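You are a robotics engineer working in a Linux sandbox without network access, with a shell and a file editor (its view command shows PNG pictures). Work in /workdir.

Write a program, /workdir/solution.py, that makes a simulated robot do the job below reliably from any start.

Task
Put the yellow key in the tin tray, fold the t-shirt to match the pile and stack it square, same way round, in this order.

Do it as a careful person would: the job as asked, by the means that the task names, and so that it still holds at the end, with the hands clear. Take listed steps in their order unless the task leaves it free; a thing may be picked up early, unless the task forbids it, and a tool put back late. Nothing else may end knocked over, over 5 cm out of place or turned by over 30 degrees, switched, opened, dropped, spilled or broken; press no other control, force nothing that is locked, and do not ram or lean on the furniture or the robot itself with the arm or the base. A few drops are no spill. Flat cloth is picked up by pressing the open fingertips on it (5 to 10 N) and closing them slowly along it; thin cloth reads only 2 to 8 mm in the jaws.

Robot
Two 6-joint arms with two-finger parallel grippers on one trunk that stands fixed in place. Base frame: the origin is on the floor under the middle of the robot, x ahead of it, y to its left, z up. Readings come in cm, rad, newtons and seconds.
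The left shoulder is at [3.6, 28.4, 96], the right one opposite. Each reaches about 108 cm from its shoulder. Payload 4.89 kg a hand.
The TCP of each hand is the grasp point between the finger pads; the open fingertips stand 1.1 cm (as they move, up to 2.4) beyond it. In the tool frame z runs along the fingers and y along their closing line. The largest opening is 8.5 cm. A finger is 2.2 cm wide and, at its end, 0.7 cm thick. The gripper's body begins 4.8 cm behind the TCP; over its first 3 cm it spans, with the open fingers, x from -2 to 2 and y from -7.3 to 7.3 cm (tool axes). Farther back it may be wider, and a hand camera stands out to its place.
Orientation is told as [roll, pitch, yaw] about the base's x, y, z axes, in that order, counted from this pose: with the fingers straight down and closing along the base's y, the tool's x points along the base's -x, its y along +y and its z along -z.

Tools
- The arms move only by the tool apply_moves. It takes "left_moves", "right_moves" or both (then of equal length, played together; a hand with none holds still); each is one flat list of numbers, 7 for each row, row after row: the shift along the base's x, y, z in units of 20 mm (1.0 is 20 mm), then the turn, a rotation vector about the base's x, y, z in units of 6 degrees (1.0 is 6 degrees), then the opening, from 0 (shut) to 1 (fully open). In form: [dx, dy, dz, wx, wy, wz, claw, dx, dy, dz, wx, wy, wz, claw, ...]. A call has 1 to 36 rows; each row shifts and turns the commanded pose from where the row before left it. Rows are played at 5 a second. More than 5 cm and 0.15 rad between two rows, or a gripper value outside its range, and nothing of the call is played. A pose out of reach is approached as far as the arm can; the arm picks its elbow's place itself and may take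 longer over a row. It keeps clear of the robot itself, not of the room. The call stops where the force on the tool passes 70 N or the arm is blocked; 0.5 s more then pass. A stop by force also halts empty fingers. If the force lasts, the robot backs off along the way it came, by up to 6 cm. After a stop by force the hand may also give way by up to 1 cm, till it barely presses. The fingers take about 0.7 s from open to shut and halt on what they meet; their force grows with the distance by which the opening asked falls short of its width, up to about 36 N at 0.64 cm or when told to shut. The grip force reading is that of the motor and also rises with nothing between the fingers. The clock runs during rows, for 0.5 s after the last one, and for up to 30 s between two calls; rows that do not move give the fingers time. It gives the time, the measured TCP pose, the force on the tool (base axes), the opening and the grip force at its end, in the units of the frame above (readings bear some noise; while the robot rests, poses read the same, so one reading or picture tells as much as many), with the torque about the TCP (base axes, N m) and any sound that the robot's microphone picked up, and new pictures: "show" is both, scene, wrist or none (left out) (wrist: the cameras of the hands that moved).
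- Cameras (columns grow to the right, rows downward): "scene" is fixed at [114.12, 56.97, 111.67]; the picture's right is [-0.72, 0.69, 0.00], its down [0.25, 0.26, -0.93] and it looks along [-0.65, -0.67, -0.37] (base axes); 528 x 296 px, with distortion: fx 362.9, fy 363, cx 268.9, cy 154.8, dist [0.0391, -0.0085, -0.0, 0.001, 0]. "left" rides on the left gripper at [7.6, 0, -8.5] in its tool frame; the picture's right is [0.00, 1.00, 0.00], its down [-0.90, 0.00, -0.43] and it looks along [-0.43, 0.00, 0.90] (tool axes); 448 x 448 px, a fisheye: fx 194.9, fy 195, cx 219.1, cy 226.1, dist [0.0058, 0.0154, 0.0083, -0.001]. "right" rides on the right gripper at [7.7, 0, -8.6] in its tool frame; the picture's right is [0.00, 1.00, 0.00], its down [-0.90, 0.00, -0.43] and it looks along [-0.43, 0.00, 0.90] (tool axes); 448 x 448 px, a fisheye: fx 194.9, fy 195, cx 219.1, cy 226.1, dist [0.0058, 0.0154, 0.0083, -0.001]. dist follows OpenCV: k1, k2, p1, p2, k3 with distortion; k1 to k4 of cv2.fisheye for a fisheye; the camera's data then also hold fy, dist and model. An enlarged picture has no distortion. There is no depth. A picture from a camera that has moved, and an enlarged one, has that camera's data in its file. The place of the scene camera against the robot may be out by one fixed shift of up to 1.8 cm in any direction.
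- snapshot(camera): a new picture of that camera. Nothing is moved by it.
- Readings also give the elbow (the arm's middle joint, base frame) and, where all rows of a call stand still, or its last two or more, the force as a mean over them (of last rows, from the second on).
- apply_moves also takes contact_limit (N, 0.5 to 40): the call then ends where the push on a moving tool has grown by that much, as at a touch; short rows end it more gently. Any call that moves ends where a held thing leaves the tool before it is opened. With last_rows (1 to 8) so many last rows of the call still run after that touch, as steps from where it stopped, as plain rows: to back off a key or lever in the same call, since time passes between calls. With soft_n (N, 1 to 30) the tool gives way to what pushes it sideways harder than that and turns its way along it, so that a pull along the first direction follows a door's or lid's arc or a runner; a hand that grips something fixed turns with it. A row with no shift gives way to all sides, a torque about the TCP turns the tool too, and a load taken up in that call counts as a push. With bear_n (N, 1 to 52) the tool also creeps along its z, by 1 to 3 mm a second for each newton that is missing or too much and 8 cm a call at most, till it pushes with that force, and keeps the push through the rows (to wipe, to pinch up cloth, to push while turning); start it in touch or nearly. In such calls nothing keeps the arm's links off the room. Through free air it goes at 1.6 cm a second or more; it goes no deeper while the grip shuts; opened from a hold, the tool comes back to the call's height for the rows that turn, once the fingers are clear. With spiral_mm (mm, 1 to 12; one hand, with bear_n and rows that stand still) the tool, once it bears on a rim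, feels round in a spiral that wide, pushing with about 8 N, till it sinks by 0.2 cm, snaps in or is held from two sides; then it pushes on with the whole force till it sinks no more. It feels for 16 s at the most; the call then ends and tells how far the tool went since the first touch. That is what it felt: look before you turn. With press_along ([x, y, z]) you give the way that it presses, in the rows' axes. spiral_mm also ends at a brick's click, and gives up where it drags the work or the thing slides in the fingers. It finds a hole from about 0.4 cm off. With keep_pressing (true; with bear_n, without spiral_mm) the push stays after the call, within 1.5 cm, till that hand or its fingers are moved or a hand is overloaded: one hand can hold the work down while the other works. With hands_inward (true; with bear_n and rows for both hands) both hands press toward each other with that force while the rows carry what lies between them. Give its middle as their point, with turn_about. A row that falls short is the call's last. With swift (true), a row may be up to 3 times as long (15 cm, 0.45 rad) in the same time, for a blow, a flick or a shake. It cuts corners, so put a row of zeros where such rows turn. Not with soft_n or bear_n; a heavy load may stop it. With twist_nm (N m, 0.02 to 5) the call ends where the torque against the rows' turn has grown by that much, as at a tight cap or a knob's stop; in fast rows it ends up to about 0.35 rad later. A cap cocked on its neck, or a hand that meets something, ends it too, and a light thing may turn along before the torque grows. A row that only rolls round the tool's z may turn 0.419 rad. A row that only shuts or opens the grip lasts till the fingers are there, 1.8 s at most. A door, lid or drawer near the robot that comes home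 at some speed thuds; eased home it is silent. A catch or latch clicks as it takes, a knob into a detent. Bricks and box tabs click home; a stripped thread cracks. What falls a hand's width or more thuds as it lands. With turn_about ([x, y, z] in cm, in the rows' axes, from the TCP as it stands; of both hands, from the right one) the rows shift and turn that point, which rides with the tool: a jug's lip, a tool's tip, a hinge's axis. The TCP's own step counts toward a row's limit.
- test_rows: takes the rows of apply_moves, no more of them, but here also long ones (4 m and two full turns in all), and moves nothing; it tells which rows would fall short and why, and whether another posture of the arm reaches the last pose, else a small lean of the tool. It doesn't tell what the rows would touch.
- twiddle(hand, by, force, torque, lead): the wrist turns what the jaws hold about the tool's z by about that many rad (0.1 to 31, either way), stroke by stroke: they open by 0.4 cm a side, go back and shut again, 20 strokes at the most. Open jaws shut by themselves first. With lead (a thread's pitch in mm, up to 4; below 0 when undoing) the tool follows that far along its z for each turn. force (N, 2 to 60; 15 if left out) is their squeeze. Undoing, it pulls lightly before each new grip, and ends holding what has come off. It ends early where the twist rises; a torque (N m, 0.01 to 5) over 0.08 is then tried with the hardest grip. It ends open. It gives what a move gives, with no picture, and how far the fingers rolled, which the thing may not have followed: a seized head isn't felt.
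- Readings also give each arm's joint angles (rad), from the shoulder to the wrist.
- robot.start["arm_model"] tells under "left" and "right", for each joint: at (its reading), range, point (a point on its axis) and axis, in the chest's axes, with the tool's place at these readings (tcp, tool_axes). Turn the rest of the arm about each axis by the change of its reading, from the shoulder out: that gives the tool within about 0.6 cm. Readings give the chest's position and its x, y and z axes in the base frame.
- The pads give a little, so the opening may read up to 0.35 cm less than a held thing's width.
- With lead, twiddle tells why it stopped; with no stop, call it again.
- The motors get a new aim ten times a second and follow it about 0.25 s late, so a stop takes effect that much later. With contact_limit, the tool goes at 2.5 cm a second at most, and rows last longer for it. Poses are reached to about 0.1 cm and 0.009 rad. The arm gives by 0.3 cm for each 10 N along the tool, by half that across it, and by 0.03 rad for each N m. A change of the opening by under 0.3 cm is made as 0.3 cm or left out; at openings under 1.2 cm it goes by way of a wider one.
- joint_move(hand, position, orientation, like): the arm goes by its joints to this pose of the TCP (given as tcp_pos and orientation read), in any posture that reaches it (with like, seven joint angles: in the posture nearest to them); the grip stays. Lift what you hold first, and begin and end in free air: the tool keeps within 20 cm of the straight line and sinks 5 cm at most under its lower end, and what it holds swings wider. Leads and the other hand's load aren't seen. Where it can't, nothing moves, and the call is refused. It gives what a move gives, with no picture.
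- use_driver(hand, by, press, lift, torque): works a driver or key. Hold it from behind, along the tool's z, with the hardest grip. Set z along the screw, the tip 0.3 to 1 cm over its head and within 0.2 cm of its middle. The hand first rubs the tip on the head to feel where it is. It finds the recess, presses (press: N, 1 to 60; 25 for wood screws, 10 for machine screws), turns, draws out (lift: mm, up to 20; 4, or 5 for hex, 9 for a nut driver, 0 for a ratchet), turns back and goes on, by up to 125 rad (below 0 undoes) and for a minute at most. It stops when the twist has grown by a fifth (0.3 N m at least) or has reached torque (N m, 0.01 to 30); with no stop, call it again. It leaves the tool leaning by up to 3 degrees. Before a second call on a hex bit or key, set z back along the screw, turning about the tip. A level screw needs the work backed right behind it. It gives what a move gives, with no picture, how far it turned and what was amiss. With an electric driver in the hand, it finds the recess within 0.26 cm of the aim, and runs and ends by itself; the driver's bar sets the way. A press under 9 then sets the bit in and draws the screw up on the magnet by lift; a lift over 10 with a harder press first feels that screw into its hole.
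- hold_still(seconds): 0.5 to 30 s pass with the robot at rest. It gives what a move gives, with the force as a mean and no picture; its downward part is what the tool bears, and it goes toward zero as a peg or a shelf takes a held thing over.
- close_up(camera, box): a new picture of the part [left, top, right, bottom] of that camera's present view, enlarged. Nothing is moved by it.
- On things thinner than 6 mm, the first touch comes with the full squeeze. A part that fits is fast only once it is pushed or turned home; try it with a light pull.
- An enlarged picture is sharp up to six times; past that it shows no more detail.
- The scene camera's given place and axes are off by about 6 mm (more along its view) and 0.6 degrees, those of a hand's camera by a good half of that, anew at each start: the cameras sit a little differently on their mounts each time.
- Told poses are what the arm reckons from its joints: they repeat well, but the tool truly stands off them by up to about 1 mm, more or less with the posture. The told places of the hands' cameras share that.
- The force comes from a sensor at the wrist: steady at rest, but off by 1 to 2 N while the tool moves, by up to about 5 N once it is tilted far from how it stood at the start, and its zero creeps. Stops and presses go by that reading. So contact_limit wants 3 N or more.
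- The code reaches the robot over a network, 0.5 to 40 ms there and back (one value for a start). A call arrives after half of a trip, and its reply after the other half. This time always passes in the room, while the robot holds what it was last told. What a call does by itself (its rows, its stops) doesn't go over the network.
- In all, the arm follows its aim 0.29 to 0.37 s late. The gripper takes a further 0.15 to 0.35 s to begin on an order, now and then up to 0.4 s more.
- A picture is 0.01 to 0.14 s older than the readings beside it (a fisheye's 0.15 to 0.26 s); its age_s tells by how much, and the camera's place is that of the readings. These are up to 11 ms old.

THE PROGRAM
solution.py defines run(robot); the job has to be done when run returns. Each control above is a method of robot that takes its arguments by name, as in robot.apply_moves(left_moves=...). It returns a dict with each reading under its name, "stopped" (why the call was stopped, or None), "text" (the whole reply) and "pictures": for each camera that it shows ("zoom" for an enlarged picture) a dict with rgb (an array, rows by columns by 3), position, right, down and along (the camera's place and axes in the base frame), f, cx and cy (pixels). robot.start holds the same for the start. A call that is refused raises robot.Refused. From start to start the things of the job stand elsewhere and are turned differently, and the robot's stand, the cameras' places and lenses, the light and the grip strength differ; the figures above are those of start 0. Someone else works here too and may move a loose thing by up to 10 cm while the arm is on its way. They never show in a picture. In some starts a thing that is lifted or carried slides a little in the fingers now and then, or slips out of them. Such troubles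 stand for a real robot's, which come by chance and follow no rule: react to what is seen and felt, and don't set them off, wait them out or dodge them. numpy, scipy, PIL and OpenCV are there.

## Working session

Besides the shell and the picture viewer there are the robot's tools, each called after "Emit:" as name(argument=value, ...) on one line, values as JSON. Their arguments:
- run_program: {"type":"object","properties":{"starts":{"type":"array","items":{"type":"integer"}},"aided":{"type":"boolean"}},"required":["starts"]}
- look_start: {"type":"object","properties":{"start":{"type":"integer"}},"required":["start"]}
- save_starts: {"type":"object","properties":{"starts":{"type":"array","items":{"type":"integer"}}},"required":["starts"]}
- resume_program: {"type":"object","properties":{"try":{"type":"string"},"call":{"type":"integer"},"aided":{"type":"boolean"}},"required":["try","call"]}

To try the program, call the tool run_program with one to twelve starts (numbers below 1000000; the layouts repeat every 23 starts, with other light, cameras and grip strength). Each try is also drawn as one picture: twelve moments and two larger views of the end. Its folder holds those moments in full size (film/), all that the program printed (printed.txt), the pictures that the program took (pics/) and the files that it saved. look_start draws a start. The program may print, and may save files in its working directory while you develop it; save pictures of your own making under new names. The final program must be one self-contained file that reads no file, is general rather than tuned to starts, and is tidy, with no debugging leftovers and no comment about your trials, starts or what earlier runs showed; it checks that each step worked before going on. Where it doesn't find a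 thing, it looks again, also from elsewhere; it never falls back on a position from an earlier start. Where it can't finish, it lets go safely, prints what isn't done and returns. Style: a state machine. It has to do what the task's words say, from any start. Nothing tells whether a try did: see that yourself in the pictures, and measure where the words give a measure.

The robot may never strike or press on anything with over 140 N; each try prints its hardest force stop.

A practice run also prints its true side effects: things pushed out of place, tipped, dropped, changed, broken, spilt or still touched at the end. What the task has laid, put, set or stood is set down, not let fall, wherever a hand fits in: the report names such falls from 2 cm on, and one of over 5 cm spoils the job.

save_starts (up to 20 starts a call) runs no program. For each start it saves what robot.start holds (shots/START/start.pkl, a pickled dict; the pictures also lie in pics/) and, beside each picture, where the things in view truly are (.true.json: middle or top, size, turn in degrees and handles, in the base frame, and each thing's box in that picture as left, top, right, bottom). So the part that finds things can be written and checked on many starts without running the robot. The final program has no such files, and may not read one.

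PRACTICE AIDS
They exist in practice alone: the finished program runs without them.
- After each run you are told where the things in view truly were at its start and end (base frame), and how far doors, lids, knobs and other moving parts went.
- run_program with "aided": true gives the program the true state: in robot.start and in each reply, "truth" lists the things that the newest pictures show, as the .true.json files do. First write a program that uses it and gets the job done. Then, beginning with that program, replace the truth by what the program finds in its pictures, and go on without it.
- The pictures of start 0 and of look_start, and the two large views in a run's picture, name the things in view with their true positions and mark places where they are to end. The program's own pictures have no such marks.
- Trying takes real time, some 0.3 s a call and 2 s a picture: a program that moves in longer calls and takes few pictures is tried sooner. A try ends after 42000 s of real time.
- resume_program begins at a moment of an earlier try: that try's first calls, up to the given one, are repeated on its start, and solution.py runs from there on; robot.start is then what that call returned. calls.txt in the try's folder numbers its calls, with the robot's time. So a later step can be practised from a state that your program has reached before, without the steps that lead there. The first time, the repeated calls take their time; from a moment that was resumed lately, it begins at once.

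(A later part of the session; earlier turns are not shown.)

```bash
cd /workdir; cat src/d_job.py
```

```text
# ---------------------------------------------------------------- the job

KEY_HEAD = -1.9                     # from the middle of the key to the middle of its head
KEY_OPENING = 3.8                   # of the fingers around the key's head
TRAY = np.array([5.5, 4.25])        # half its length and width
FOLDED = np.array([12.2, 10.7])     # half the length and width of a shirt on the pile
PILE_HEIGHT = 4.1
STRIP = 20.4                        # width with the sides folded in; it spreads when it is turned over
RIGHT_CREASE = 10.0                 # from the shirt's middle
TOLERANCE = 2.5                     # of the stacked shirt's edges
PINCH = 3.6                         # opening from which flat cloth is pinched
SCOOP = 5.0                         # opening from which a folded edge is taken; wider after a miss
SCOOP_STEP = 0.7                    # how much higher the finger on the cloth stands than the one beside it
SCOOP_DRAW = 1.5                    # how far that finger draws the top layer toward the edge
LEVER = 2.0                         # how far past the fingertips held cloth keeps their direction
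HEM_SHORT = 0.9                     # the hem is laid this far short of the neck
HEM_ASIDE = 0.7                     # and this far to the left, as the layers shift when they are turned over
SKEW = {'left': 35, 'right': 0}     # turn of each hand against the packet's edge, which keeps the arms apart
HANG = 24.4                         # height from which the packet's lower flap trails on the pile
TRAIL = -11.0                       # how far past the pile's middle the hands trail it
LEAD = {'left': 0.8, 'right': 0.0}  # and how much farther each hand goes
RELEASE = 2.7                       # opening with which the packet's edge is stroked flat
ATTEMPTS = 6                        # for each step
REPAIRS = 3                         # of the strip, in all

# Where a sleeve can be pinched, in the shirt's frame, the best place first.
SLEEVE_SPOTS = [(37.3, 26), (35.5, 25), (33.5, 23.8), (33, 22.5), (35, 21.8), (38, 23.5)]
# Points on the outside of a half open hand, from between its fingertips.
HAND_CORNERS = np.array([(a * x, b * y, z) for a in (-1, 0, 1) for b in (-1, 1)
                         for x, y, z in ((1.1, 2.5, 0), (1.1, 2.7, 2), (1.1, 2.9, 3.7), (1.4, 4.4, 5), (2, 4.9, 7))])


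def hold(yaw, swing, skew, bend):
    """Attitude of a hand on a cloth's side edge.

    The cloth leaves the edge downward, or swung to the left; the fingers point into it, skewed
    ahead, and bent out of its plane.
    """
    return rot(yaw) * rot(roll=swing) * rot(pitch=skew) * rot(roll=bend)


class Job:
    """A state machine: each state does one step, checks it and returns the next state."""

    def __init__(self, robot):
        self.arms = Arms(robot)
        self.undone = ['put the key in the tray', 'fold the t-shirt', 'stack it square on the pile']
        self.misses = self.repairs = 0
        self.table = self.edge = None   # the table's height, and how far ahead it begins
        self.touched = np.inf           # the lowest height at which the fingers have felt it
        self.key = self.tray = self.pile = None
        self.key_turn = None            # of the key in the hand
        self.shirt = self.strip = self.packet = None    # flat, with its sides folded in, and folded in half
        self.right_edge = None          # from the shirt's middle to its right crease
        self.stray = None               # a corner of the hem that sticks out
        self.apart = None               # from the middle of the hem to each hand
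        self.spots = self.held = None   # where the hands are to take the cloth, and where they hold the packet

    # ---- shared moves

    def look(self, **places):
        """Hold hand cameras over places and take their pictures; after a miss, from elsewhere."""
        turn = 2.4 * self.misses
        aside = np.array([3 * np.cos(turn) - 3, 7 * np.sin(turn), 0])
        goals = {h: Goal(place + aside + [9.5, 0, -9.4], rot(pitch=10), FULL_OPENING) for h, place in places.items()}
        return self.arms.travel(goals, show='wrist')['pictures']

    def around(self, picture, point, height, reach):
        """A view of the surroundings of a point, at a height above the table."""
        frame = Frame(np.array([point[0], point[1], self.table + height]))
        return View(picture, frame, (-reach, reach), (-reach, reach))

    def park(self, hand):
        """Take a hand out of the other one's way."""
        place = np.array([56, 48 if hand == 'left' else -32, self.table + 24])
        if np.linalg.norm(self.arms.tip(hand) - place) > 1:
            self.arms.move({hand: Goal(place, rot())})

    def pinch(self, hands, inward):
        """Press the open fingertips on the cloth and shut them along it; the inner finger stays put."""
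        arms = self.arms
        if max(arms.touch(h, 4) for h in hands) > self.table + 1.1:
            raise Trouble('something is in the way of the fingers')
        slide = inward * PINCH / 2
        stops = [arms.shift(hands, -0.24 * UP)]
        stops += [arms.shift(hands, (0.07 * t - 0.24) * UP + (t - 0.2) * slide, PINCH * (1 - t))
                  for t in (0.25, 0.5, 0.75, 1)]
        stops += [arms.shift(hands, -0.17 * UP + slide)] * 3
        arms.move(*stops)
        if min(arms.gap(h) for h in hands) < 0.16:
            self.brush_off(hands, -inward, 1.1)
            raise Trouble('the fingers have pinched too little cloth')

    def scoop(self, edges, yaws):
        """Take a folded right edge at these points: one finger pins the cloth, the other sweeps the edge up to it."""
        arms, width = self.arms, SCOOP + min(self.misses, 2)

        def tilt(gap):
            return np.degrees(np.arcsin(SCOOP_STEP / (max(gap, 0.8) + 0.7)))

        goals = arms.lean({h: Goal(edges[h] + rot(yaws[h]).apply([0, 2.5, 0]), rot(yaws[h], roll=tilt(width)))
                           for h in HANDS}, choices=level)
        jaws = {h: goals[h].attitude.apply([0, 1, 0]) for h in HANDS}
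        spots = {h: edges[h] + (width / 2 - 0.8) * jaws[h] for h in HANDS}
        for hand in HANDS:
            arms.move({hand: Goal(spots[hand] + 9 * UP, goals[hand].attitude, width)})
        arms.move({h: Goal(spots[h] + 2 * UP) for h in HANDS}, step=4)
        for hand in HANDS:
            arms.touch(hand, 4)
        pins = {h: arms.tip(h) + width / 2 * jaws[h] - 0.25 * UP for h in HANDS}

        def sweep(hand, gap, opening):
            roll = Rot.from_rotvec(np.cross(jaws[hand], UP) * (tilt(gap) - tilt(width)), degrees=True)
            longer = 0.0235 * ((width - 1.2) ** 2 - (gap - 1.2) ** 2)
            drawn = SCOOP_DRAW * (1 - gap / width) * (jaws[hand] - jaws[hand][2] * UP)
            tip = pins[hand] - drawn - max(gap, 0.6) / 2 * roll.apply(jaws[hand]) + longer * UP
            return Goal(tip, roll * goals[hand].attitude, opening)

        gaps = np.r_[width, np.linspace(width, 0, 7), 0, 0]
        arms.move(*[{h: sweep(h, gap, opening) for h in HANDS} for gap, opening in zip(gaps, gaps[1:])])
        self.check_grip(HANDS, 0.25)

    def check_grip(self, hands, thickness=0.1):
        if any(self.arms.gap(h) < thickness for h in hands):
            raise Trouble('the cloth is not in the fingers')

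    def overshoot(self, stop, way):
        """How much farther that way each hand brings its cloth because it has to lean at a stop."""
        leaning = self.arms.lean(stop)
        return {h: LEVER * (fingers(leaning[h].attitude) - fingers(stop[h].attitude)) @ way for h in stop}

    def brush_off(self, hands, outward, clearance=-np.inf, opening=2.2):
        """Let go of an edge and stroke it flat, the rear fingertip at least that far above where it was held."""
        arms, starts = self.arms, {}
        for hand in hands:
            attitude = arms.attitude(hand)
            rear = -np.sign(attitude.apply([0, 1, 0]) @ outward)
            corners = attitude.apply([(x, rear * (opening / 2 + y), 0) for x in (-1.1, 1.1) for y in (0, 0.7)])
            starts[hand] = arms.tip(hand) + max(0.1, clearance - corners[:, 2].min()) * UP
        print('rise', np.round([starts[h][2] - arms.tip(h)[2] for h in hands], 1))  # DEV
        stroke = [{h: Goal(starts[h] + d * outward, None, opening) for h in hands} for d in (0.15, 0.4, 0.8, 4.5)]
        arms.move(*stroke, step=2.5)
        arms.move(arms.shift(hands, 7 * UP - [2, 0, 0]))

    def let_go(self):
        """Set down whatever the hands hold, and lift them clear."""
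        arms = self.arms
        holding = [h for h in HANDS if arms.opening[h] < 2 and arms.gap(h) > arms.opening[h] + 0.1]
        if holding:
            ahead = max(0, self.edge + 3 - min(arms.tip(h)[0] for h in holding))
            if ahead:
                arms.move(arms.shift(holding, [ahead, 0, 0]))
            depth = min(arms.tip(h)[2] for h in holding) - self.table - 1.5
            if depth > 0.5:
                arms.move(arms.shift(holding, -depth * UP), step=1, contact_limit=4)
            arms.move(arms.shift(holding, 0 * UP, 3.4))
        low = [h for h in HANDS if arms.tip(h)[2] < arms.floor + 12]
        if low:
            arms.move(arms.shift(low, 12 * UP - [2, 0, 0]))

    # ---- the key

    def survey(self):
        """Find the table and all the things from high above."""
        z = self.arms.base['left'][2]
        pictures = self.look(left=np.array([68, 32, z + 22]), right=np.array([66, -16, z + 16]))
        height = table_height(pictures)
        self.shirt = find_shirt(pictures['left'], height)
        if self.shirt is None:
            raise Trouble('the shirt is not in view')
        self.table = self.arms.floor = (height + outline_height(pictures['left'], self.shirt)) / 2
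        print('table', round(height, 1), round(self.table, 1))  # DEV
        self.edge = table_edge(pictures['left'], self.table)
        self.pile = find_pile(pictures['right'], self.table + PILE_HEIGHT - 0.8) or self.pile
        self.tray = find_tray(self.around(pictures['right'], (68, -16), 1.8, 30)) or self.tray
        if self.pile is None or self.tray is None:
            raise Trouble('the pile and the tray are not both in view')
        key = find_key(self.around(pictures['right'], (68, -8), 1.2, 30))
        self.key = key or Frame((self.tray.origin + self.shirt.origin) / 2)
        return self.take_key if key else self.check_key

    def finger_room(self, key):
        """The room between the tray's wall and the open fingers around the head of a key."""
        def past_rim(points):
            uv = np.abs(self.tray.local(points.reshape(-1, 3))[:, :2]) - TRAY
            return np.linalg.norm(np.maximum(uv, 0), axis=1) + np.minimum(uv.max(1), 0)

        pads = past_rim(key.at(KEY_HEAD + np.array([[-1.1], [0], [1.1]]), np.array([-1, 1]) * (KEY_OPENING / 2 + 0.8)))
        return pads.min() if past_rim(self.key.at(KEY_HEAD, 0))[0] > 0 else -pads.max() - 0.6

    def free_key(self):
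        """Press the shut fingers on the key's head and draw it away from the tray's wall."""
        arms, key = self.arms, self.key
        u, v = max(((2.2 * np.cos(a), 2.2 * np.sin(a)) for a in np.radians(range(0, 360, 30))),
                   key=lambda way: self.finger_room(key.moved(*way)))
        arms.move(*[{'right': Goal(key.at(KEY_HEAD, 0, w), None, 0)} for w in (4, 3, 2)], step=2)
        arms.touch('right')
        arms.move(arms.shift(['right'], -0.1 * UP), arms.shift(['right'], key.along(u, v, -0.1)), step=0.6)
        arms.move(arms.shift(['right'], 5 * UP))
        return self.check_key

    def take_key(self):
        """Find the key again from just above it, and lift it by its head."""
        arms = self.arms
        for _ in range(4):
            yaw = (self.key.yaw + 90) % 180 - 90
            above = self.key.at(KEY_HEAD, 0, 6)
            picture = arms.move({'right': Goal(above, rot(yaw), KEY_OPENING)}, show='wrist')['pictures']['right']
            key = find_key(self.around(picture, above, 1.2, 17), self.key.yaw + np.arange(-60, 61, 12))
            if key is None:
                raise Trouble('the key is not where it was')
            self.key = key
            if np.linalg.norm(key.at(KEY_HEAD, 0, 6) - above) < 2:
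                break
        head = self.key.at(KEY_HEAD, 0)
        if self.finger_room(self.key) < 0:
            return self.free_key
        yaw += (self.key.yaw - yaw + 90) % 180 - 90
        arms.move({'right': Goal(head + 3 * UP, rot(yaw))}, {'right': Goal(head + 1.8 * UP)}, step=3)
        ground = arms.touch('right', 6) + 0.25
        if ground > self.table + 1.5:
            arms.move(arms.shift(['right'], 3 * UP))
            return self.free_key
        arms.move(arms.shift(['right'], 0.6 * UP), arms.shift(['right'], 0.6 * UP, 1.3))
        arms.move(arms.shift(['right'], 4.3 * UP))
        if not 1.5 < arms.gap('right') < 2.6:
            raise Trouble('the key is not in the fingers')
        self.touched = self.table = arms.floor = min(ground, self.touched)
        self.key_turn = self.key.yaw - yaw
        return self.put_key

    def carry_key(self, *goals, **options):
        reply = self.arms.move(*[{'right': goal} for goal in goals], **options)
        if self.arms.gap('right') < 1.5:
            raise Trouble('the key has slipped out of the fingers')
        return reply

    def put_key(self):
        """Find the tray again from near by, and lower the key until it touches the bottom."""
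        arms = self.arms
        for _ in range(4):
            yaw = np.degrees(arms.attitude('right').as_euler('xyz')[2])
            lengthwise = [self.tray.yaw + k for k in (-180, 0, 180) if abs(self.tray.yaw + k) < 115]
            yaw = min(lengthwise, key=lambda a: abs(a - yaw))
            above = Frame(np.array([*self.tray.origin[:2], self.table]), yaw).at(5.5, 0, 4.8)
            picture = self.carry_key(Goal(above, rot(yaw)), show='wrist')['pictures']['right']
            tray = find_tray(self.around(picture, self.tray.origin, 1.8, 19))
            if tray is None:
                raise Trouble('the tray is not where it was')
            old, self.tray = self.tray, tray
            if np.linalg.norm((tray.origin - old.origin)[:2]) < 2:
                break
        yaw += (self.tray.yaw - yaw + 90) % 180 - 90
        spot = Frame(self.tray.origin, yaw + self.key_turn).at(KEY_HEAD, 0)
        self.carry_key(Goal(spot + 3 * UP, rot(yaw)), Goal(spot + 0.6 * UP), step=3)
        arms.touch('right')
        arms.move(arms.shift(['right'], 0 * UP, 3.4), arms.shift(['right'], 6 * UP))
        self.key = self.tray
        return self.check_key

    def check_key(self):
        """Look for the key and the tray from near by and at a slant, at which the tin does not glare."""
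        middle = (self.tray.origin + self.key.origin) / 2
        picture = self.look(right=middle + [-13, 0, 25])['right']
        key, tray = find_key(self.around(picture, middle, 1.3, 27)), find_tray(self.around(picture, middle, 1.8, 27))
        self.key, self.tray = key or self.key, tray or self.tray
< truncated lines 269-334 >
...elf, side, crease):
        """Turn one side in by its sleeve, so that the crease lies that far from the shirt's middle."""
        spot, attitude = self.sleeve_grip(side)
        self.turn_in(side, spot, attitude, 2 * (side * self.shirt.local(spot)[1] - PINCH / 2 - crease - 0.7), 1.5, 7.2)

    def find_stray(self, view, side):
        """The tip of a hem corner that has fallen back out past the crease and how far it sticks out, or None."""
        us = np.arange(3.0, 42)
        edge = view.sides(view.cloth_at(25, 0), us)[side > 0]
        past = side * (edge - np.polyval(np.polyfit(us[13:], edge[13:], 1), us))
        k = past[:11].argmax()
        print('past', round(past[k], 1), us[k])  # DEV
        return (view.frame.at(us[k], edge[k], -0.5), past[k]) if past[k] > 2.5 and self.repairs < REPAIRS else None

    def fold_corner(self, side):
        """Turn a stray hem corner back in."""
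        tip, past = self.stray
        self.repairs += 1
        spot = tip + self.shirt.along(0, -1.2 * side)
        attitudes = self.arms.reaching('left', spot, self.shirt.yaw)
        if not attitudes:
            raise Trouble('a corner of the hem is out of reach')
        self.turn_in(side, spot, attitudes[0], past + 2, 3 - self.shirt.local(spot)[0], 3)

    def fold_right(self):
        self.fold_side(-1, RIGHT_CREASE)
        return self.see_half

    def see_half(self):
        """Check the right fold, and measure where its crease lies."""
        view = self.place_shirt(OUTLINE[OUTLINE[:, 1] > -7])
        right, _ = view.sides(view.cloth_at(25, 0), [3, 12, 22, 32, 38, 42])
        print('right edge', right.round(1))  # DEV
        if right.min() < -24:
            return self.fold_right
        self.right_edge = -np.median(right)
        self.stray = self.find_stray(view, -1)
        return self.fold_right_corner if self.stray else self.fold_left

    def fold_right_corner(self):
        self.fold_corner(-1)
        return self.see_half

    def fold_left(self):
        self.fold_side(1, STRIP - np.clip(self.right_edge, RIGHT_CREASE - 1.2, RIGHT_CREASE + 0.7))
        return self.see_strip

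    def see_strip(self):
        """Check the left fold, and find where to take the hem."""
        picture = self.shirt_picture()
        view = self.shirt_view(picture)
        middle, length, width = rectangle(view, view.cloth_at(25, 0))
        if width > 26:
            return self.see_half
        hem = middle.moved(length / 2 - LENGTH)
        overhangs = self.misses and self.repairs < REPAIRS and hem.origin[0] < self.edge + 2
        if overhangs or self.shirt.local(hem.origin)[0] < -3:
            self.shirt = hem
            return self.pull_strip if overhangs else self.see_strip
        self.shirt = middle.moved(-length / 2)
        view = self.shirt_view(picture)
        strip = view.cloth_at(25, 0)
        print('edges', *np.round(view.sides(strip, [3, 12, 22, 32, 38, 42]), 1))  # DEV
        self.stray = self.find_stray(view, 1)
        if self.stray:
            return self.fold_left_corner
        right, left = view.sides(strip, [4, 6])
        self.apart = min(np.mean(left - right) / 2, 11.3) - 2.2
        vs = self.apart * np.array([1, -1])
        us = view.ends(strip, vs)[0]
        self.strip = self.shirt.moved(us.mean())
        self.spots = {h: self.shirt.at(u + 1.3, v) for h, u, v in zip(HANDS, us, vs)}
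        print('strip', self.strip.origin.round(1), round(self.strip.yaw, 1), round(self.apart, 1), np.round(list(self.spots.values()), 1).tolist())  # DEV
        return self.fold_hem

    def fold_left_corner(self):
        self.fold_corner(1)
        return self.see_strip

    # ---- the hem

    def pull_strip(self):
        """Press the open fingers on the collar and draw the strip ahead, away from the table's edge."""
        arms, spot = self.arms, self.shirt.at(LENGTH - 5, 0)
        self.repairs += 1
        way = self.edge + 5 - self.shirt.origin[0]
        attitudes = arms.reaching('left', spot + self.shirt.along(way, 0), self.shirt.yaw)
        if not attitudes:
            raise Trouble('the collar is out of reach')
        arms.move({'left': Goal(spot + 8 * UP, attitudes[0], FULL_OPENING)}, {'left': Goal(spot + 2 * UP)})
        arms.touch('left', 4)
        stroke = [arms.shift(['left'], self.shirt.along(u, 0, w)) for u, w in ((0, -0.1), (way, -0.1), (way, 3))]
        arms.move(*stroke, step=1.5)
        self.shirt = self.shirt.moved(way)
        return self.see_strip

    def plan_drag(self):
        """Where the crease will lie once the strip is dragged within both arms' reach, clear of the left shoulder."""
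        hem, tail = self.strip.at(2, 0), self.strip.at(38, 0)
        goal = np.array([max(31, self.edge - 18.5), 0, self.table])
        goal[1] = min(36.5, tail[1], hem[1] + (goal[0] - hem[0]) * np.tan(np.radians(self.strip.yaw)))
        goal[0] = max(goal[0], goal[1] - 1)
        for point in np.linspace(hem, goal, 12):
            tail = point + 36 * (tail - point) / np.linalg.norm(tail - point)
        return Frame(goal, np.degrees(np.arctan2(tail[1] - goal[1], tail[0] - goal[0]))).moved(21)

    def on_hem(self, frame, u, w, pitch, onward=0.0):
        """A stop for both hands with the hem between them."""
        return {h: Goal(frame.at(u, side * self.apart, w), rot(frame.yaw, pitch) * rot(-90 * side),
                        onward=frame.along(onward, 0)) for h, side in zip(HANDS, (1, -1))}

    def hem_arc(self, crease, angles):
        """Stops that carry the hem round the crease; at angle 0 it lies at the collar."""
        for angle in angles:
            radius = 20.2 - 2.2 * np.sin(np.radians(angle))
            u, w = radius * np.cos(np.radians(angle)), 2.2 + (radius - 2.2) * np.sin(np.radians(angle))
            stop = self.on_hem(crease, u, w, np.interp(angle, [0, 160], [-25, 20]), np.interp(angle, [0, 90], [4.5, 0]))
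            past = self.overshoot(stop, crease.along(1, 0))
            yield {h: replace(stop[h], tip=stop[h].tip - crease.along(past[h] * (angle < 70), 0)) for h in HANDS}

    def find_crease(self, pictures, planned):
        """With the hem held up: where the crease has to lie for the hem to meet the collar, or None."""
        views = [View(pictures[h], planned.moved(w=0.4), (8, 40), (-22, 22)) for h in HANDS]
        with suppress(Trouble):
            pieces = [view.cloth_at(15, 0) for view in views]
            far = np.median([view.ends(piece, np.median(view.uv(piece)[:, 1]) + np.linspace(-6, 6, 9))[1]
                             for view, piece in zip(views, pieces)])
            us = np.linspace(11, far - 4, 8)
            middle = (views[0].sides(pieces[0], us)[1] + views[1].sides(pieces[1], us)[0]) / 2
            collar, misses = fit_outline(views, COLLAR, planned.moved(far - 48.8, middle.mean()))
            neck = planned.local(collar.at(NECK, 0))[0] if np.mean(misses < 0.6) > 0.7 else far - 0.4
            turn = np.clip(np.degrees(np.arctan(np.polyfit(us, middle, 1)[0])), -6, 6)
            print('far', round(far, 1), 'middle', middle[[0, -1]].round(1), 'neck', round(neck, 1), 'share', round(np.mean(misses < 0.6), 2))  # DEV
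            return planned.moved(neck, middle[-1], turn=turn).moved(-HEM_SHORT - 22.7)
        return None

    def fold_hem(self):
        """Take the hem in both hands, drag the strip within reach and lay the hem at the collar."""
        arms, strip, spots = self.arms, self.strip, self.spots
        planned = self.plan_drag()
        attitudes = {h: arms.reaching(h, spots[h], strip.yaw + turn)[:1] for h, turn in zip(HANDS, (-90, 90))}
        if not all(attitudes.values()):
            raise Trouble('the hem is out of reach')
        arms.move(*[{h: Goal(spots[h] + strip.along(0, side * v, w), attitudes[h][0], PINCH)
                     for h, side in zip(HANDS, (1, -1))} for v, w in ((4, 11), (0, 6), (0, 1.5))])
        self.pinch(HANDS, strip.along(1, 0))
        lifted = {h: Goal(spots[h] + strip.along(1, 0, 3), attitudes[h][0]) for h in HANDS}
        drag = [lifted, self.on_hem(planned, -21, 6, 10), *self.hem_arc(planned, (135, 110, 85))]
        for way in (drag, self.hem_arc(planned, [72])):
            pictures = arms.travel(*way, step=4, show='wrist')['pictures']
            self.check_grip(HANDS)
            crease = self.find_crease(pictures, planned)
            if crease:
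                break
        crease = crease or planned
        arms.travel(*self.hem_arc(crease.moved(0, HEM_ASIDE), (60, 40, 20, 0)), step=4)
        self.brush_off(HANDS, crease.along(1, 0), 0.45)
        self.packet = crease.moved(11.6)
        return self.see_packet

    # ---- the pile

    def see_packet(self):
        """Check the packet's size, and find where to take it and where the pile is."""
        self.pile.origin[2] = self.table + PILE_HEIGHT - 0.8
        pictures = self.look(left=self.packet.at(-2, 0, 30), right=self.pile.at(-4, 0, 30))
        for _ in range(2):
            view = View(pictures['right'], self.pile, (-22, 22), (-22, 22))
            self.pile, _, _ = rectangle(view, view.cloth_at(0, 0))
            view = View(pictures['left'], self.packet.moved(w=0.8), (-22, 22), (-22, 22))
            self.packet, length, width = rectangle(view, view.cloth_at(0, 0))
            self.packet.origin[2] = self.table
        print('packet', self.packet, np.round([length, width], 1), 'pile', self.pile)  # DEV
        if length > 30 or width > 28:
            raise Trouble('the shirt is not folded to the size of the pile')
        us = np.array([2.0, 19.6]) - length / 2
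        vs = view.sides(view.cloth_at(0, 0), np.maximum(us, 2.5 - length / 2))[0]
        self.spots = {h: view.frame.at(u, v, -0.8) for h, u, v in zip(HANDS, us, vs)}
        self.undone = self.undone[-1:]
        return self.stack

    def trail_end(self, pile):
        """How far to the right the left hand can carry its corner over the pile."""
        for v in np.arange(TRAIL - 1, -3, 0.25):
            goal = self.arms.lean({'left': self.on_edge(pile, dict.fromkeys(HANDS, v), HANG)['left']})['left']
            if self.arms.spare('left', goal.tip, goal.attitude) > 0.2:
                return v
        raise Trouble('the pile is out of reach')

    def on_edge(self, frame, vs, w, swing=0, bend=0, onward=0.0):
        """A stop for both hands with the packet's edge between them."""
        return {h: Goal(frame.at(self.held[h][0], vs[h], w), hold(frame.yaw, swing, SKEW[h], bend),
                        onward=frame.along(0, onward)) for h in HANDS}

    def over_pile(self, pile, limits, v, w, swing=0, *rest):
        """A stop that brings the packet's edge to v, allowing for the cloth in each hand and for its lean."""
        caught = {h: np.clip(6 * self.arms.gap(h) - 1.85, 1.4, 4) for h in HANDS}
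        vs = {h: v - np.interp(swing, [-90, 0], [caught[h], LEAD[h]]) for h in HANDS}
        plain = self.on_edge(pile, {h: max(vs[h], limits[h]) for h in HANDS}, w, swing, *rest)
        past = self.overshoot(plain, pile.along(0, 1))
        return self.on_edge(pile, {h: max(vs[h] - past[h], limits[h]) for h in HANDS}, w, swing, *rest)

    def stack(self):
        """Hang the packet by its right edge, trail its lower side over the pile and lay the rest back on it."""
        arms, packet, pile = self.arms, self.packet, self.pile.moved(1.0, 0.1, 0.8)
        self.scoop(self.spots, {h: packet.yaw - SKEW[h] for h in HANDS})
        self.held = {h: packet.local(arms.tip(h)) for h in HANDS}
        edge = np.mean([self.held[h][1] for h in HANDS])
        pile = pile.moved(-np.clip((self.trail_end(pile) - TRAIL) / 4, 0, 1.0))
        reached = self.trail_end(pile)
        limits = {'left': reached, 'right': reached - 2.5}
        height = HANG + np.clip(reached - TRAIL, 0, 2.5)
        print('held', np.round(list(self.held.values()), 1).tolist(), 'R', round(self.right_edge, 1), 'start', round(reached, 1), 'height', round(height, 1), 'end 8.4')  # DEV
        lift = ((0.8, 4, 75, -52), (3.6, 11, 45, -30), (6.8, 19, 20, -12), (8, height + 4, 0, 0))
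        arms.travel(*[self.on_edge(packet, dict.fromkeys(HANDS, edge + v), *rest) for v, *rest in lift], step=3)
        self.check_grip(HANDS)
        trail = np.r_[max(reached, TRAIL) + np.array([28, 20, 13, 6]), TRAIL, TRAIL]
        arms.travel(*[self.over_pile(pile, limits, v, height) for v in trail], step=3)
        lay = ((-10.6, 20, 0, 0, 0), (-6.8, 14.5, -12, 2, 0), (-0.3, 9, -30, 10, 1), (6.1, 4.7, -60, 33, 3),
               (FOLDED[1], 1.6, -90, 55, 5))
        arms.travel(*[self.over_pile(pile, limits, *stop) for stop in lay], step=2.5)
        print('laid', [pile.local(arms.tip(h))[1].round(1) for h in HANDS], [arms.gap(h) for h in HANDS])  # DEV
        self.brush_off(HANDS, pile.along(0, 1.2), opening=RELEASE)
        self.park('left')
        return self.see_stack

    def see_stack(self):
        """The print must show in the middle of the pile, and no cloth may lie far past the pile's edges."""
        picture = self.look(right=self.pile.at(-4, 0, 30))['right']
        view = View(picture, self.pile.moved(w=2.8), (-22, 22), (-22, 22))
        cloth = view.cloth_at(0, 0)
        motif = morph(cloth, cv2.MORPH_ERODE, 3) & view.pale
        if motif.sum() * view.cell ** 2 < 5:
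            raise Trouble('the shirt does not lie front up')
        offset = view.uv(motif)[:, 1].mean()
        outline = np.percentile(view.uv(cloth), [0.5, 99.5], axis=0)
        print('offset', round(offset, 1), 'outline', outline.T.round(1).tolist())  # DEV
        if abs(offset) > TOLERANCE or np.any(np.abs(outline) > FOLDED + TOLERANCE):
            raise Trouble('the shirt does not lie square on the pile')
        self.undone = []
        return None


def run(robot):
    job = Job(robot)
    after_miss = {job.take_key: job.check_key, job.free_key: job.check_key, job.put_key: job.check_key,
                  job.fold_right: job.see_half, job.fold_right_corner: job.see_half,
                  job.fold_left: job.see_strip, job.fold_left_corner: job.see_strip,
                  job.pull_strip: job.see_strip, job.fold_hem: job.see_strip, job.stack: job.see_packet}
    visits = Counter()
    state, failed = job.survey, None
    while state and job.misses < ATTEMPTS and visits[state] < 2 * ATTEMPTS:
        visits[state] += 1
        print('STATE', state.__name__, job.arms.now['time'])  # DEV
        try:
            following = state()
            if state == failed or following not in visits:
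                job.misses = 0
        except (Trouble, robot.Refused, ValueError, IndexError) as trouble:
            print(f'{state.__name__}: {trouble}')
            print('TROUBLE', repr(trouble))  # DEV
            job.misses += 1
            failed, following = state, after_miss.get(state, state)
            with suppress(Trouble, robot.Refused):
                job.let_go()
        state = following
    if job.undone:
        print('Not done:', ', '.join(job.undone))
```

```bash
cd /workdir; cat src/c_move.py
```

```text
# ---------------------------------------------------------------- moving

FINGER = 2.35           # from the TCP to the fingertips
FULL_OPENING = 8.5
TILTS = Rot.from_rotvec([(a, b, 0) for a in range(-56, 57, 4) for b in range(-56, 57, 4)], degrees=True)


@dataclass
class Goal:
    """Where a hand's fingertips go. None keeps the attitude or opening; onward is reach to keep in hand."""
    tip: np.ndarray
    attitude: Rot = None
    opening: float = None
    onward: np.ndarray = 0.0


def fingers(attitude):
    """The way that the fingers point."""
    return attitude.apply(-UP)


def tilted(attitude):
    """Attitudes that lean from this one to all sides."""
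    return TILTS * attitude


def level(attitude, twist=30):
    """Attitudes near this one that keep the fingertips' heights as they are, the plainest first."""
    turn, pitch = np.mgrid[-twist:twist + 1:5, -40:41:2].reshape(2, -1)
    order = np.argsort(2 * turn ** 2 + pitch ** 2)
    turns = Rot.from_euler('z', turn[order, None], degrees=True)
    return turns * attitude * Rot.from_euler('y', pitch[order, None], degrees=True)


class Arms:
    """Both arms: their readings, and moves that stay within reach and apart from each other."""

    def __init__(self, robot):
        self.robot = robot
        self.now = dict(robot.start)
        self.opening = {h: min(self.gap(h), FULL_OPENING) for h in HANDS}
        self.base = {h: np.add(self.now['chest position'], self.now['arm_model'][h]['point'][0]) for h in HANDS}
        self.floor = 0.0

    def attitude(self, hand):
        return Rot.from_euler('xyz', self.now[hand + '_orientation'])

    def tip(self, hand):
        return self.now[hand + '_tcp_pos'] + FINGER * fingers(self.attitude(hand))

    def gap(self, hand):
        return self.now[hand + '_finger_gap']

    def links(self, hand, tip, attitudes):
        """For each attitude: the reach to spare, the camera's height, and balls that cover the arm."""
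        side = 1 if hand == 'left' else -1
        base, z = self.base[hand], fingers(attitudes)
        palm, wrist = tip - 10.4 * z, tip - 26.55 * z
        camera = palm + attitudes.apply([-9, 0, 0])
        x, y, _ = (wrist - base).T
        heading = np.arctan2(y, x) + side * np.arcsin(13.4 / np.maximum(np.hypot(x, y), 14))
        ahead = np.c_[np.cos(heading), np.sin(heading), 0 * x]
        across = np.cross(UP, ahead)
        link = np.cross(z, across)
        link /= np.linalg.norm(link, axis=1, keepdims=True)
        knuckle = wrist - 10 * link
        forearm = knuckle + side * 12.7 * across
        out, up = np.sum((knuckle - base) * ahead, 1), knuckle[:, 2] - base[2]
        span = np.hypot(out, up)
        rise = np.arctan2(up, out) + np.arccos(np.clip((span ** 2 + 42.5 ** 2 - 39.2 ** 2) / (85 * span), -1, 1))
        elbow = base + 42.5 * (np.cos(rise)[:, None] * ahead + np.sin(rise)[:, None] * UP)
        shoulder = base - side * 13.6 * across
        parts = [(palm, wrist - 3.2 * z, 4.0, 6), (camera, camera, 1.5, 1), (wrist, knuckle - 3 * link, 4.1, 4),
                 (knuckle, forearm, 4.3, 4), (forearm, forearm + 0.2 * (elbow - forearm), 5.4, 2),
                 (forearm + 0.35 * (elbow - forearm), elbow, 7.8, 6),
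                 (shoulder, shoulder + 0.5 * (elbow - base), 7.8, 5)]
        centres = np.concatenate([np.linspace(a, b, n, axis=1) for a, b, _, n in parts], axis=1)
        radii = np.concatenate([[radius] * n for _, _, radius, n in parts])
        return np.minimum(81.7 - span, span - 16.5), camera[:, 2], centres, radii

    def spare(self, hand, tip, attitude):
        """The reach that an arm has left in a pose."""
        return self.links(hand, tip, Rot.concatenate([attitude]))[0][0]

    def lean(self, goals, margin=1.5, choices=tilted):
        """Tilt the hands as little as it takes to reach their goals and to keep apart."""
        options = {}
        for hand, goal in goals.items():
            attitudes = choices(goal.attitude)
            reach, camera, centres, radii = self.links(hand, goal.tip + goal.onward, attitudes)
            cost = (np.degrees((attitudes * goal.attitude.inv()).magnitude()) ** 2 + 1e4 * np.maximum(0, 0.7 - reach)
                    + 3e3 * np.maximum(0, self.floor + 3 - camera))
            keep = np.argsort(cost)[np.r_[:30, 30:330:6]]
            options[hand] = attitudes[keep], cost[keep], centres[keep]
        best = dict.fromkeys(goals, 0)
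        if len(goals) == 2:
            (_, cost_l, balls_l), (_, cost_r, balls_r) = options['left'], options['right']
            apart = cdist(np.vstack(balls_l), np.vstack(balls_r)).reshape(len(cost_l), len(radii), len(cost_r), -1)
            apart = ((apart - radii).min(3) - radii[:, None]).min(1)
            cost = cost_l[:, None] + cost_r + 3e3 * np.maximum(0, margin - apart)
            best = dict(zip(HANDS, np.unravel_index(cost.argmin(), cost.shape)))
        return {h: replace(goal, attitude=options[h][0][int(best[h])]) for h, goal in goals.items()}

    def reaching(self, hand, tip, yaw, twist=30):
        """The attitudes that reach a point with both fingertips at one height, the plainest first."""
        attitudes = level(rot(yaw), twist)
        return [attitudes[int(k)] for k in np.flatnonzero(self.links(hand, tip, attitudes)[0] > 0.6)]

    def rows(self, stops, step):
        """The rows that lead through stops, each a goal for one or both hands."""
        state = {h: Goal(self.tip(h), self.attitude(h), self.opening[h]) for h in stops[0]}
        rows = {h: [] for h in state}
        for stop in stops:
            legs = {}
            for hand, goal in stop.items():
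                old = state[hand]
                new = state[hand] = Goal(goal.tip, old.attitude if goal.attitude is None else goal.attitude,
                                         old.opening if goal.opening is None else goal.opening)
                shift = new.tip - old.tip - FINGER * (fingers(new.attitude) - fingers(old.attitude))
                turn = (new.attitude * old.attitude.inv()).as_rotvec(degrees=True)
                legs[hand] = shift, turn, old.opening, new.opening
            count = int(np.ceil(max(max(np.linalg.norm(shift) / step, np.linalg.norm(turn) / 8.3, 1)
                                    for shift, turn, _, _ in legs.values())))
            for hand, (shift, turn, first, last) in legs.items():
                rows[hand] += [[*shift / count / 2, *turn / count / 6, opening / FULL_OPENING]
                               for opening in np.linspace(first, last, count + 1)[1:]]
        return {h: np.array(rows[h]) for h in rows}

    def move(self, *stops, step=4.8, **options):
        """Go through stops in rows of up to step cm. Before a picture the arms get time to settle."""
        rows = self.rows(stops + stops[-1:] * 3 * ('show' in options), step)
        for first in range(0, max(map(len, rows.values())), 36):
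            batch = {h: rows[h][first:first + 36] for h in rows}
            reply = self.robot.apply_moves(**{h + '_moves': batch[h].ravel().tolist() for h in batch}, **options)
            self.now.update(reply)
            self.opening.update({h: batch[h][-1, 6] * FULL_OPENING for h in batch})
            if reply['stopped']:
                break
        if 'contact_limit' not in options and any(np.linalg.norm(self.tip(h) - stops[-1][h].tip) > 3 for h in rows):
            raise Trouble('a hand did not get where it was sent')
        return reply

    def travel(self, *stops, **options):
        """Move with the hands tilted as needed, the farther apart if the robot finds the way too tight.

        A stop at which the arms would still meet is left out.
        """
        for margin in (1.5, 3.5, 6.0):
            leaning = [self.lean(stop, margin) for stop in stops]
            rows = self.rows(leaning, 12)
            if len(rows) == 1 or 'other arm' not in self.robot.test_rows(
                    **{h + '_moves': rows[h][:36].ravel().tolist() for h in rows})['text']:
                break
        try:
            return self.move(*leaning, **options)
        except Trouble:
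            hand = next(iter(rows))
            passed = 1 + np.argmin([np.linalg.norm(stop[hand].tip - self.tip(hand)) for stop in stops])
            if 'other arm' not in self.now['text'] or passed == len(stops):
                raise
            return self.travel(*stops[passed:], **options)

    def shift(self, hands, offset, opening=None):
        """A stop at which hands stand shifted from where they are now."""
        return {h: Goal(self.tip(h) + offset, None, opening) for h in hands}

    def touch(self, hand, depth=3.0):
        """Lower a hand until it touches something; the height of its lower fingertip."""
        if not self.move(self.shift([hand], -depth * UP), step=0.5, contact_limit=3.5)['stopped']:
            raise Trouble('the fingers found nothing to touch')
        across, jaws = np.abs(self.attitude(hand).as_matrix()[2, :2])
        return self.tip(hand)[2] - 1.1 * across - (self.gap(hand) / 2 + 0.7) * jaws
```

```bash
cd /workdir; sed -n 265,340p src/d_job.py; ls runs/038_start120 runs/038_start120/pics runs/038_start120/film; cat runs/038_start120/calls.txt | cut -c1-160 | tail -40
```

```text
        middle = (self.tray.origin + self.key.origin) / 2
        picture = self.look(right=middle + [-13, 0, 25])['right']
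        key, tray = find_key(self.around(picture, middle, 1.3, 27)), find_tray(self.around(picture, middle, 1.8, 27))
        self.key, self.tray = key or self.key, tray or self.tray
        if key is None or tray is None:
            raise Trouble('the key and the tray are not both in view')
        if np.any(np.abs(tray.local(key.at(np.array([-3.5, 3.5]), 0))[:, :2]) > TRAY + 0.1):
            return self.take_key
        self.undone = self.undone[-2:]
        return self.see_shirt

    # ---- the sides

    def shirt_picture(self):
        self.park('right')
        x, y, _ = self.shirt.at(17, 0)
        return self.look(left=np.array([min(x, 82), y, self.table + 40]))['left']

    def shirt_view(self, picture):
        self.shirt.origin[2] = self.table
        return View(picture, self.shirt.moved(w=0.5), (-12, 62), (-38, 38))

    def place_shirt(self, outline):
        """Look at the shirt from above and place it anew by a part of its outline."""
        picture = self.shirt_picture()
        shirt, misses = fit_outline([self.shirt_view(picture)], outline, self.shirt)
        print('share', round(np.mean(misses < 1.5), 2))  # DEV
        if np.mean(misses < 1.5) < 0.7:
            self.shirt = find_shirt(picture, self.table) or self.shirt
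            raise Trouble('the shirt is not where it was')
        self.shirt = shirt
        return self.shirt_view(picture)

    def see_shirt(self):
        self.place_shirt(OUTLINE)
        return self.fold_right

    def sleeve_grip(self, side):
        """A spot on a sleeve, and the plainest attitude in which the left hand gets there clear of the pile."""
        for twist, (u, v) in product((5, 30), np.roll(SLEEVE_SPOTS, -self.misses, axis=0)):
            spot = self.shirt.at(u, side * v)
            for attitude in self.arms.reaching('left', spot, self.shirt.yaw, twist):
                corners = spot + attitude.apply(HAND_CORNERS)
                beside = np.any(np.abs(self.pile.local(corners)[:, :2]) > [12.6, 11.6], axis=1)
                if np.all(beside | (corners[:, 2] > self.table + PILE_HEIGHT)):
                    return spot, attitude
        raise Trouble('a sleeve is out of reach')

    def turn_in(self, side, spot, attitude, way, ahead, height):
        """Pinch a side of the shirt at a spot, and carry it that way inward and ahead over an arc."""
        arms, shirt = self.arms, self.shirt
        inward = shirt.along(0, -side)
        print('spot', shirt.local(spot).round(1), attitude.as_euler('xyz', degrees=True).round(), round(way, 1))  # DEV
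        arms.move({'left': Goal(spot + 8 * UP, attitude, PINCH)}, {'left': Goal(spot + 1.8 * UP)})
        self.pinch(['left'], inward)
        start = arms.tip('left')
        turn = attitude.as_euler('xyz', degrees=True)[2] - shirt.yaw
        end = start + way * inward
        end[2] = self.table + (1.7 if side < 0 else 2.1)
        stops = []
        for angle in np.linspace(0, np.pi, 9)[1:]:
            part = (1 - np.cos(angle)) / 2
            tip = start + (end - start) * part + shirt.along(ahead * part ** 3, 0, height * np.sin(angle))
            turned = rot(shirt.yaw + turn * (1 - part), 0, side * 42 * part)
            stops.append({'left': Goal(tip, turned, onward=4.5 * part * inward)})
        arms.travel(*stops, step=4)
        self.check_grip(['left'])
        self.brush_off(['left'], inward, 1.1)

    def fold_side(self, side, crease):
        """Turn one side in by its sleeve, so that the crease lies that far from the shirt's middle."""
        spot, attitude = self.sleeve_grip(side)
        self.turn_in(side, spot, attitude, 2 * (side * self.shirt.local(spot)[1] - PINCH / 2 - crease - 0.7), 1.5, 7.2)

    def find_stray(self, view, side):
        """The tip of a hem corner that has fallen back out past the crease and how far it sticks out, or None."""
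runs/038_start120:
calls.txt
film
film.png
pics
printed.txt
solution.py

runs/038_start120/film:
00_0s.png
01_14s.png
02_19s.png
03_31s.png
04_45s.png
05_57s.png
06_63s.png
07_78s.png
08_90s.png
09_100s.png
10_110s.png
11_122s.png

runs/038_start120/pics:
000_left.json
000_left.png
000_right.json
000_right.png
000_scene.json
000_scene.png
002_left.json
002_left.png
002_right.json
002_right.png
003_right.json
003_right.png
010_right.json
010_right.png
015_right.json
015_right.png
018_left.json
018_left.png
028_left.json
028_left.png
037_left.json
037_left.png
045_left.json
045_left.png
045_right.json
045_right.png
053_left.json
053_left.png
053_right.json
053_right.png
074_right.json
074_right.png
17 38.6 s apply_moves
18 41.8 s apply_moves
19 43.5 s apply_moves
20 44.5 s apply_moves
21 47.0 s apply_moves
22 49.8 s apply_moves
23 51.4 s apply_moves
24 54.0 s apply_moves
25 57.4 s apply_moves
26 59.1 s apply_moves
27 60.2 s apply_moves
28 62.6 s apply_moves
29 66.9 s apply_moves
30 68.3 s apply_moves
31 69.8 s apply_moves
32 72.4 s apply_moves
33 73.1 s test_rows
34 78.0 s apply_moves
35 78.8 s test_rows
36 81.4 s apply_moves
37 83.2 s apply_moves
38 84.4 s apply_moves
39 84.5 s test_rows
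40 88.2 s apply_moves
41 90.0 s apply_moves
42 92.5 s apply_moves
43 93.6 s apply_moves
44 95.4 s apply_moves
45 97.1 s apply_moves
46 100.2 s apply_moves
47 100.5 s test_rows
48 103.7 s apply_moves
49 104.5 s test_rows
50 110.3 s apply_moves
51 111.0 s test_rows
52 114.7 s apply_moves
53 116.5 s apply_moves
54 117.5 s apply_moves
55 120.4 s apply_moves
56 122.4 s apply_moves
```

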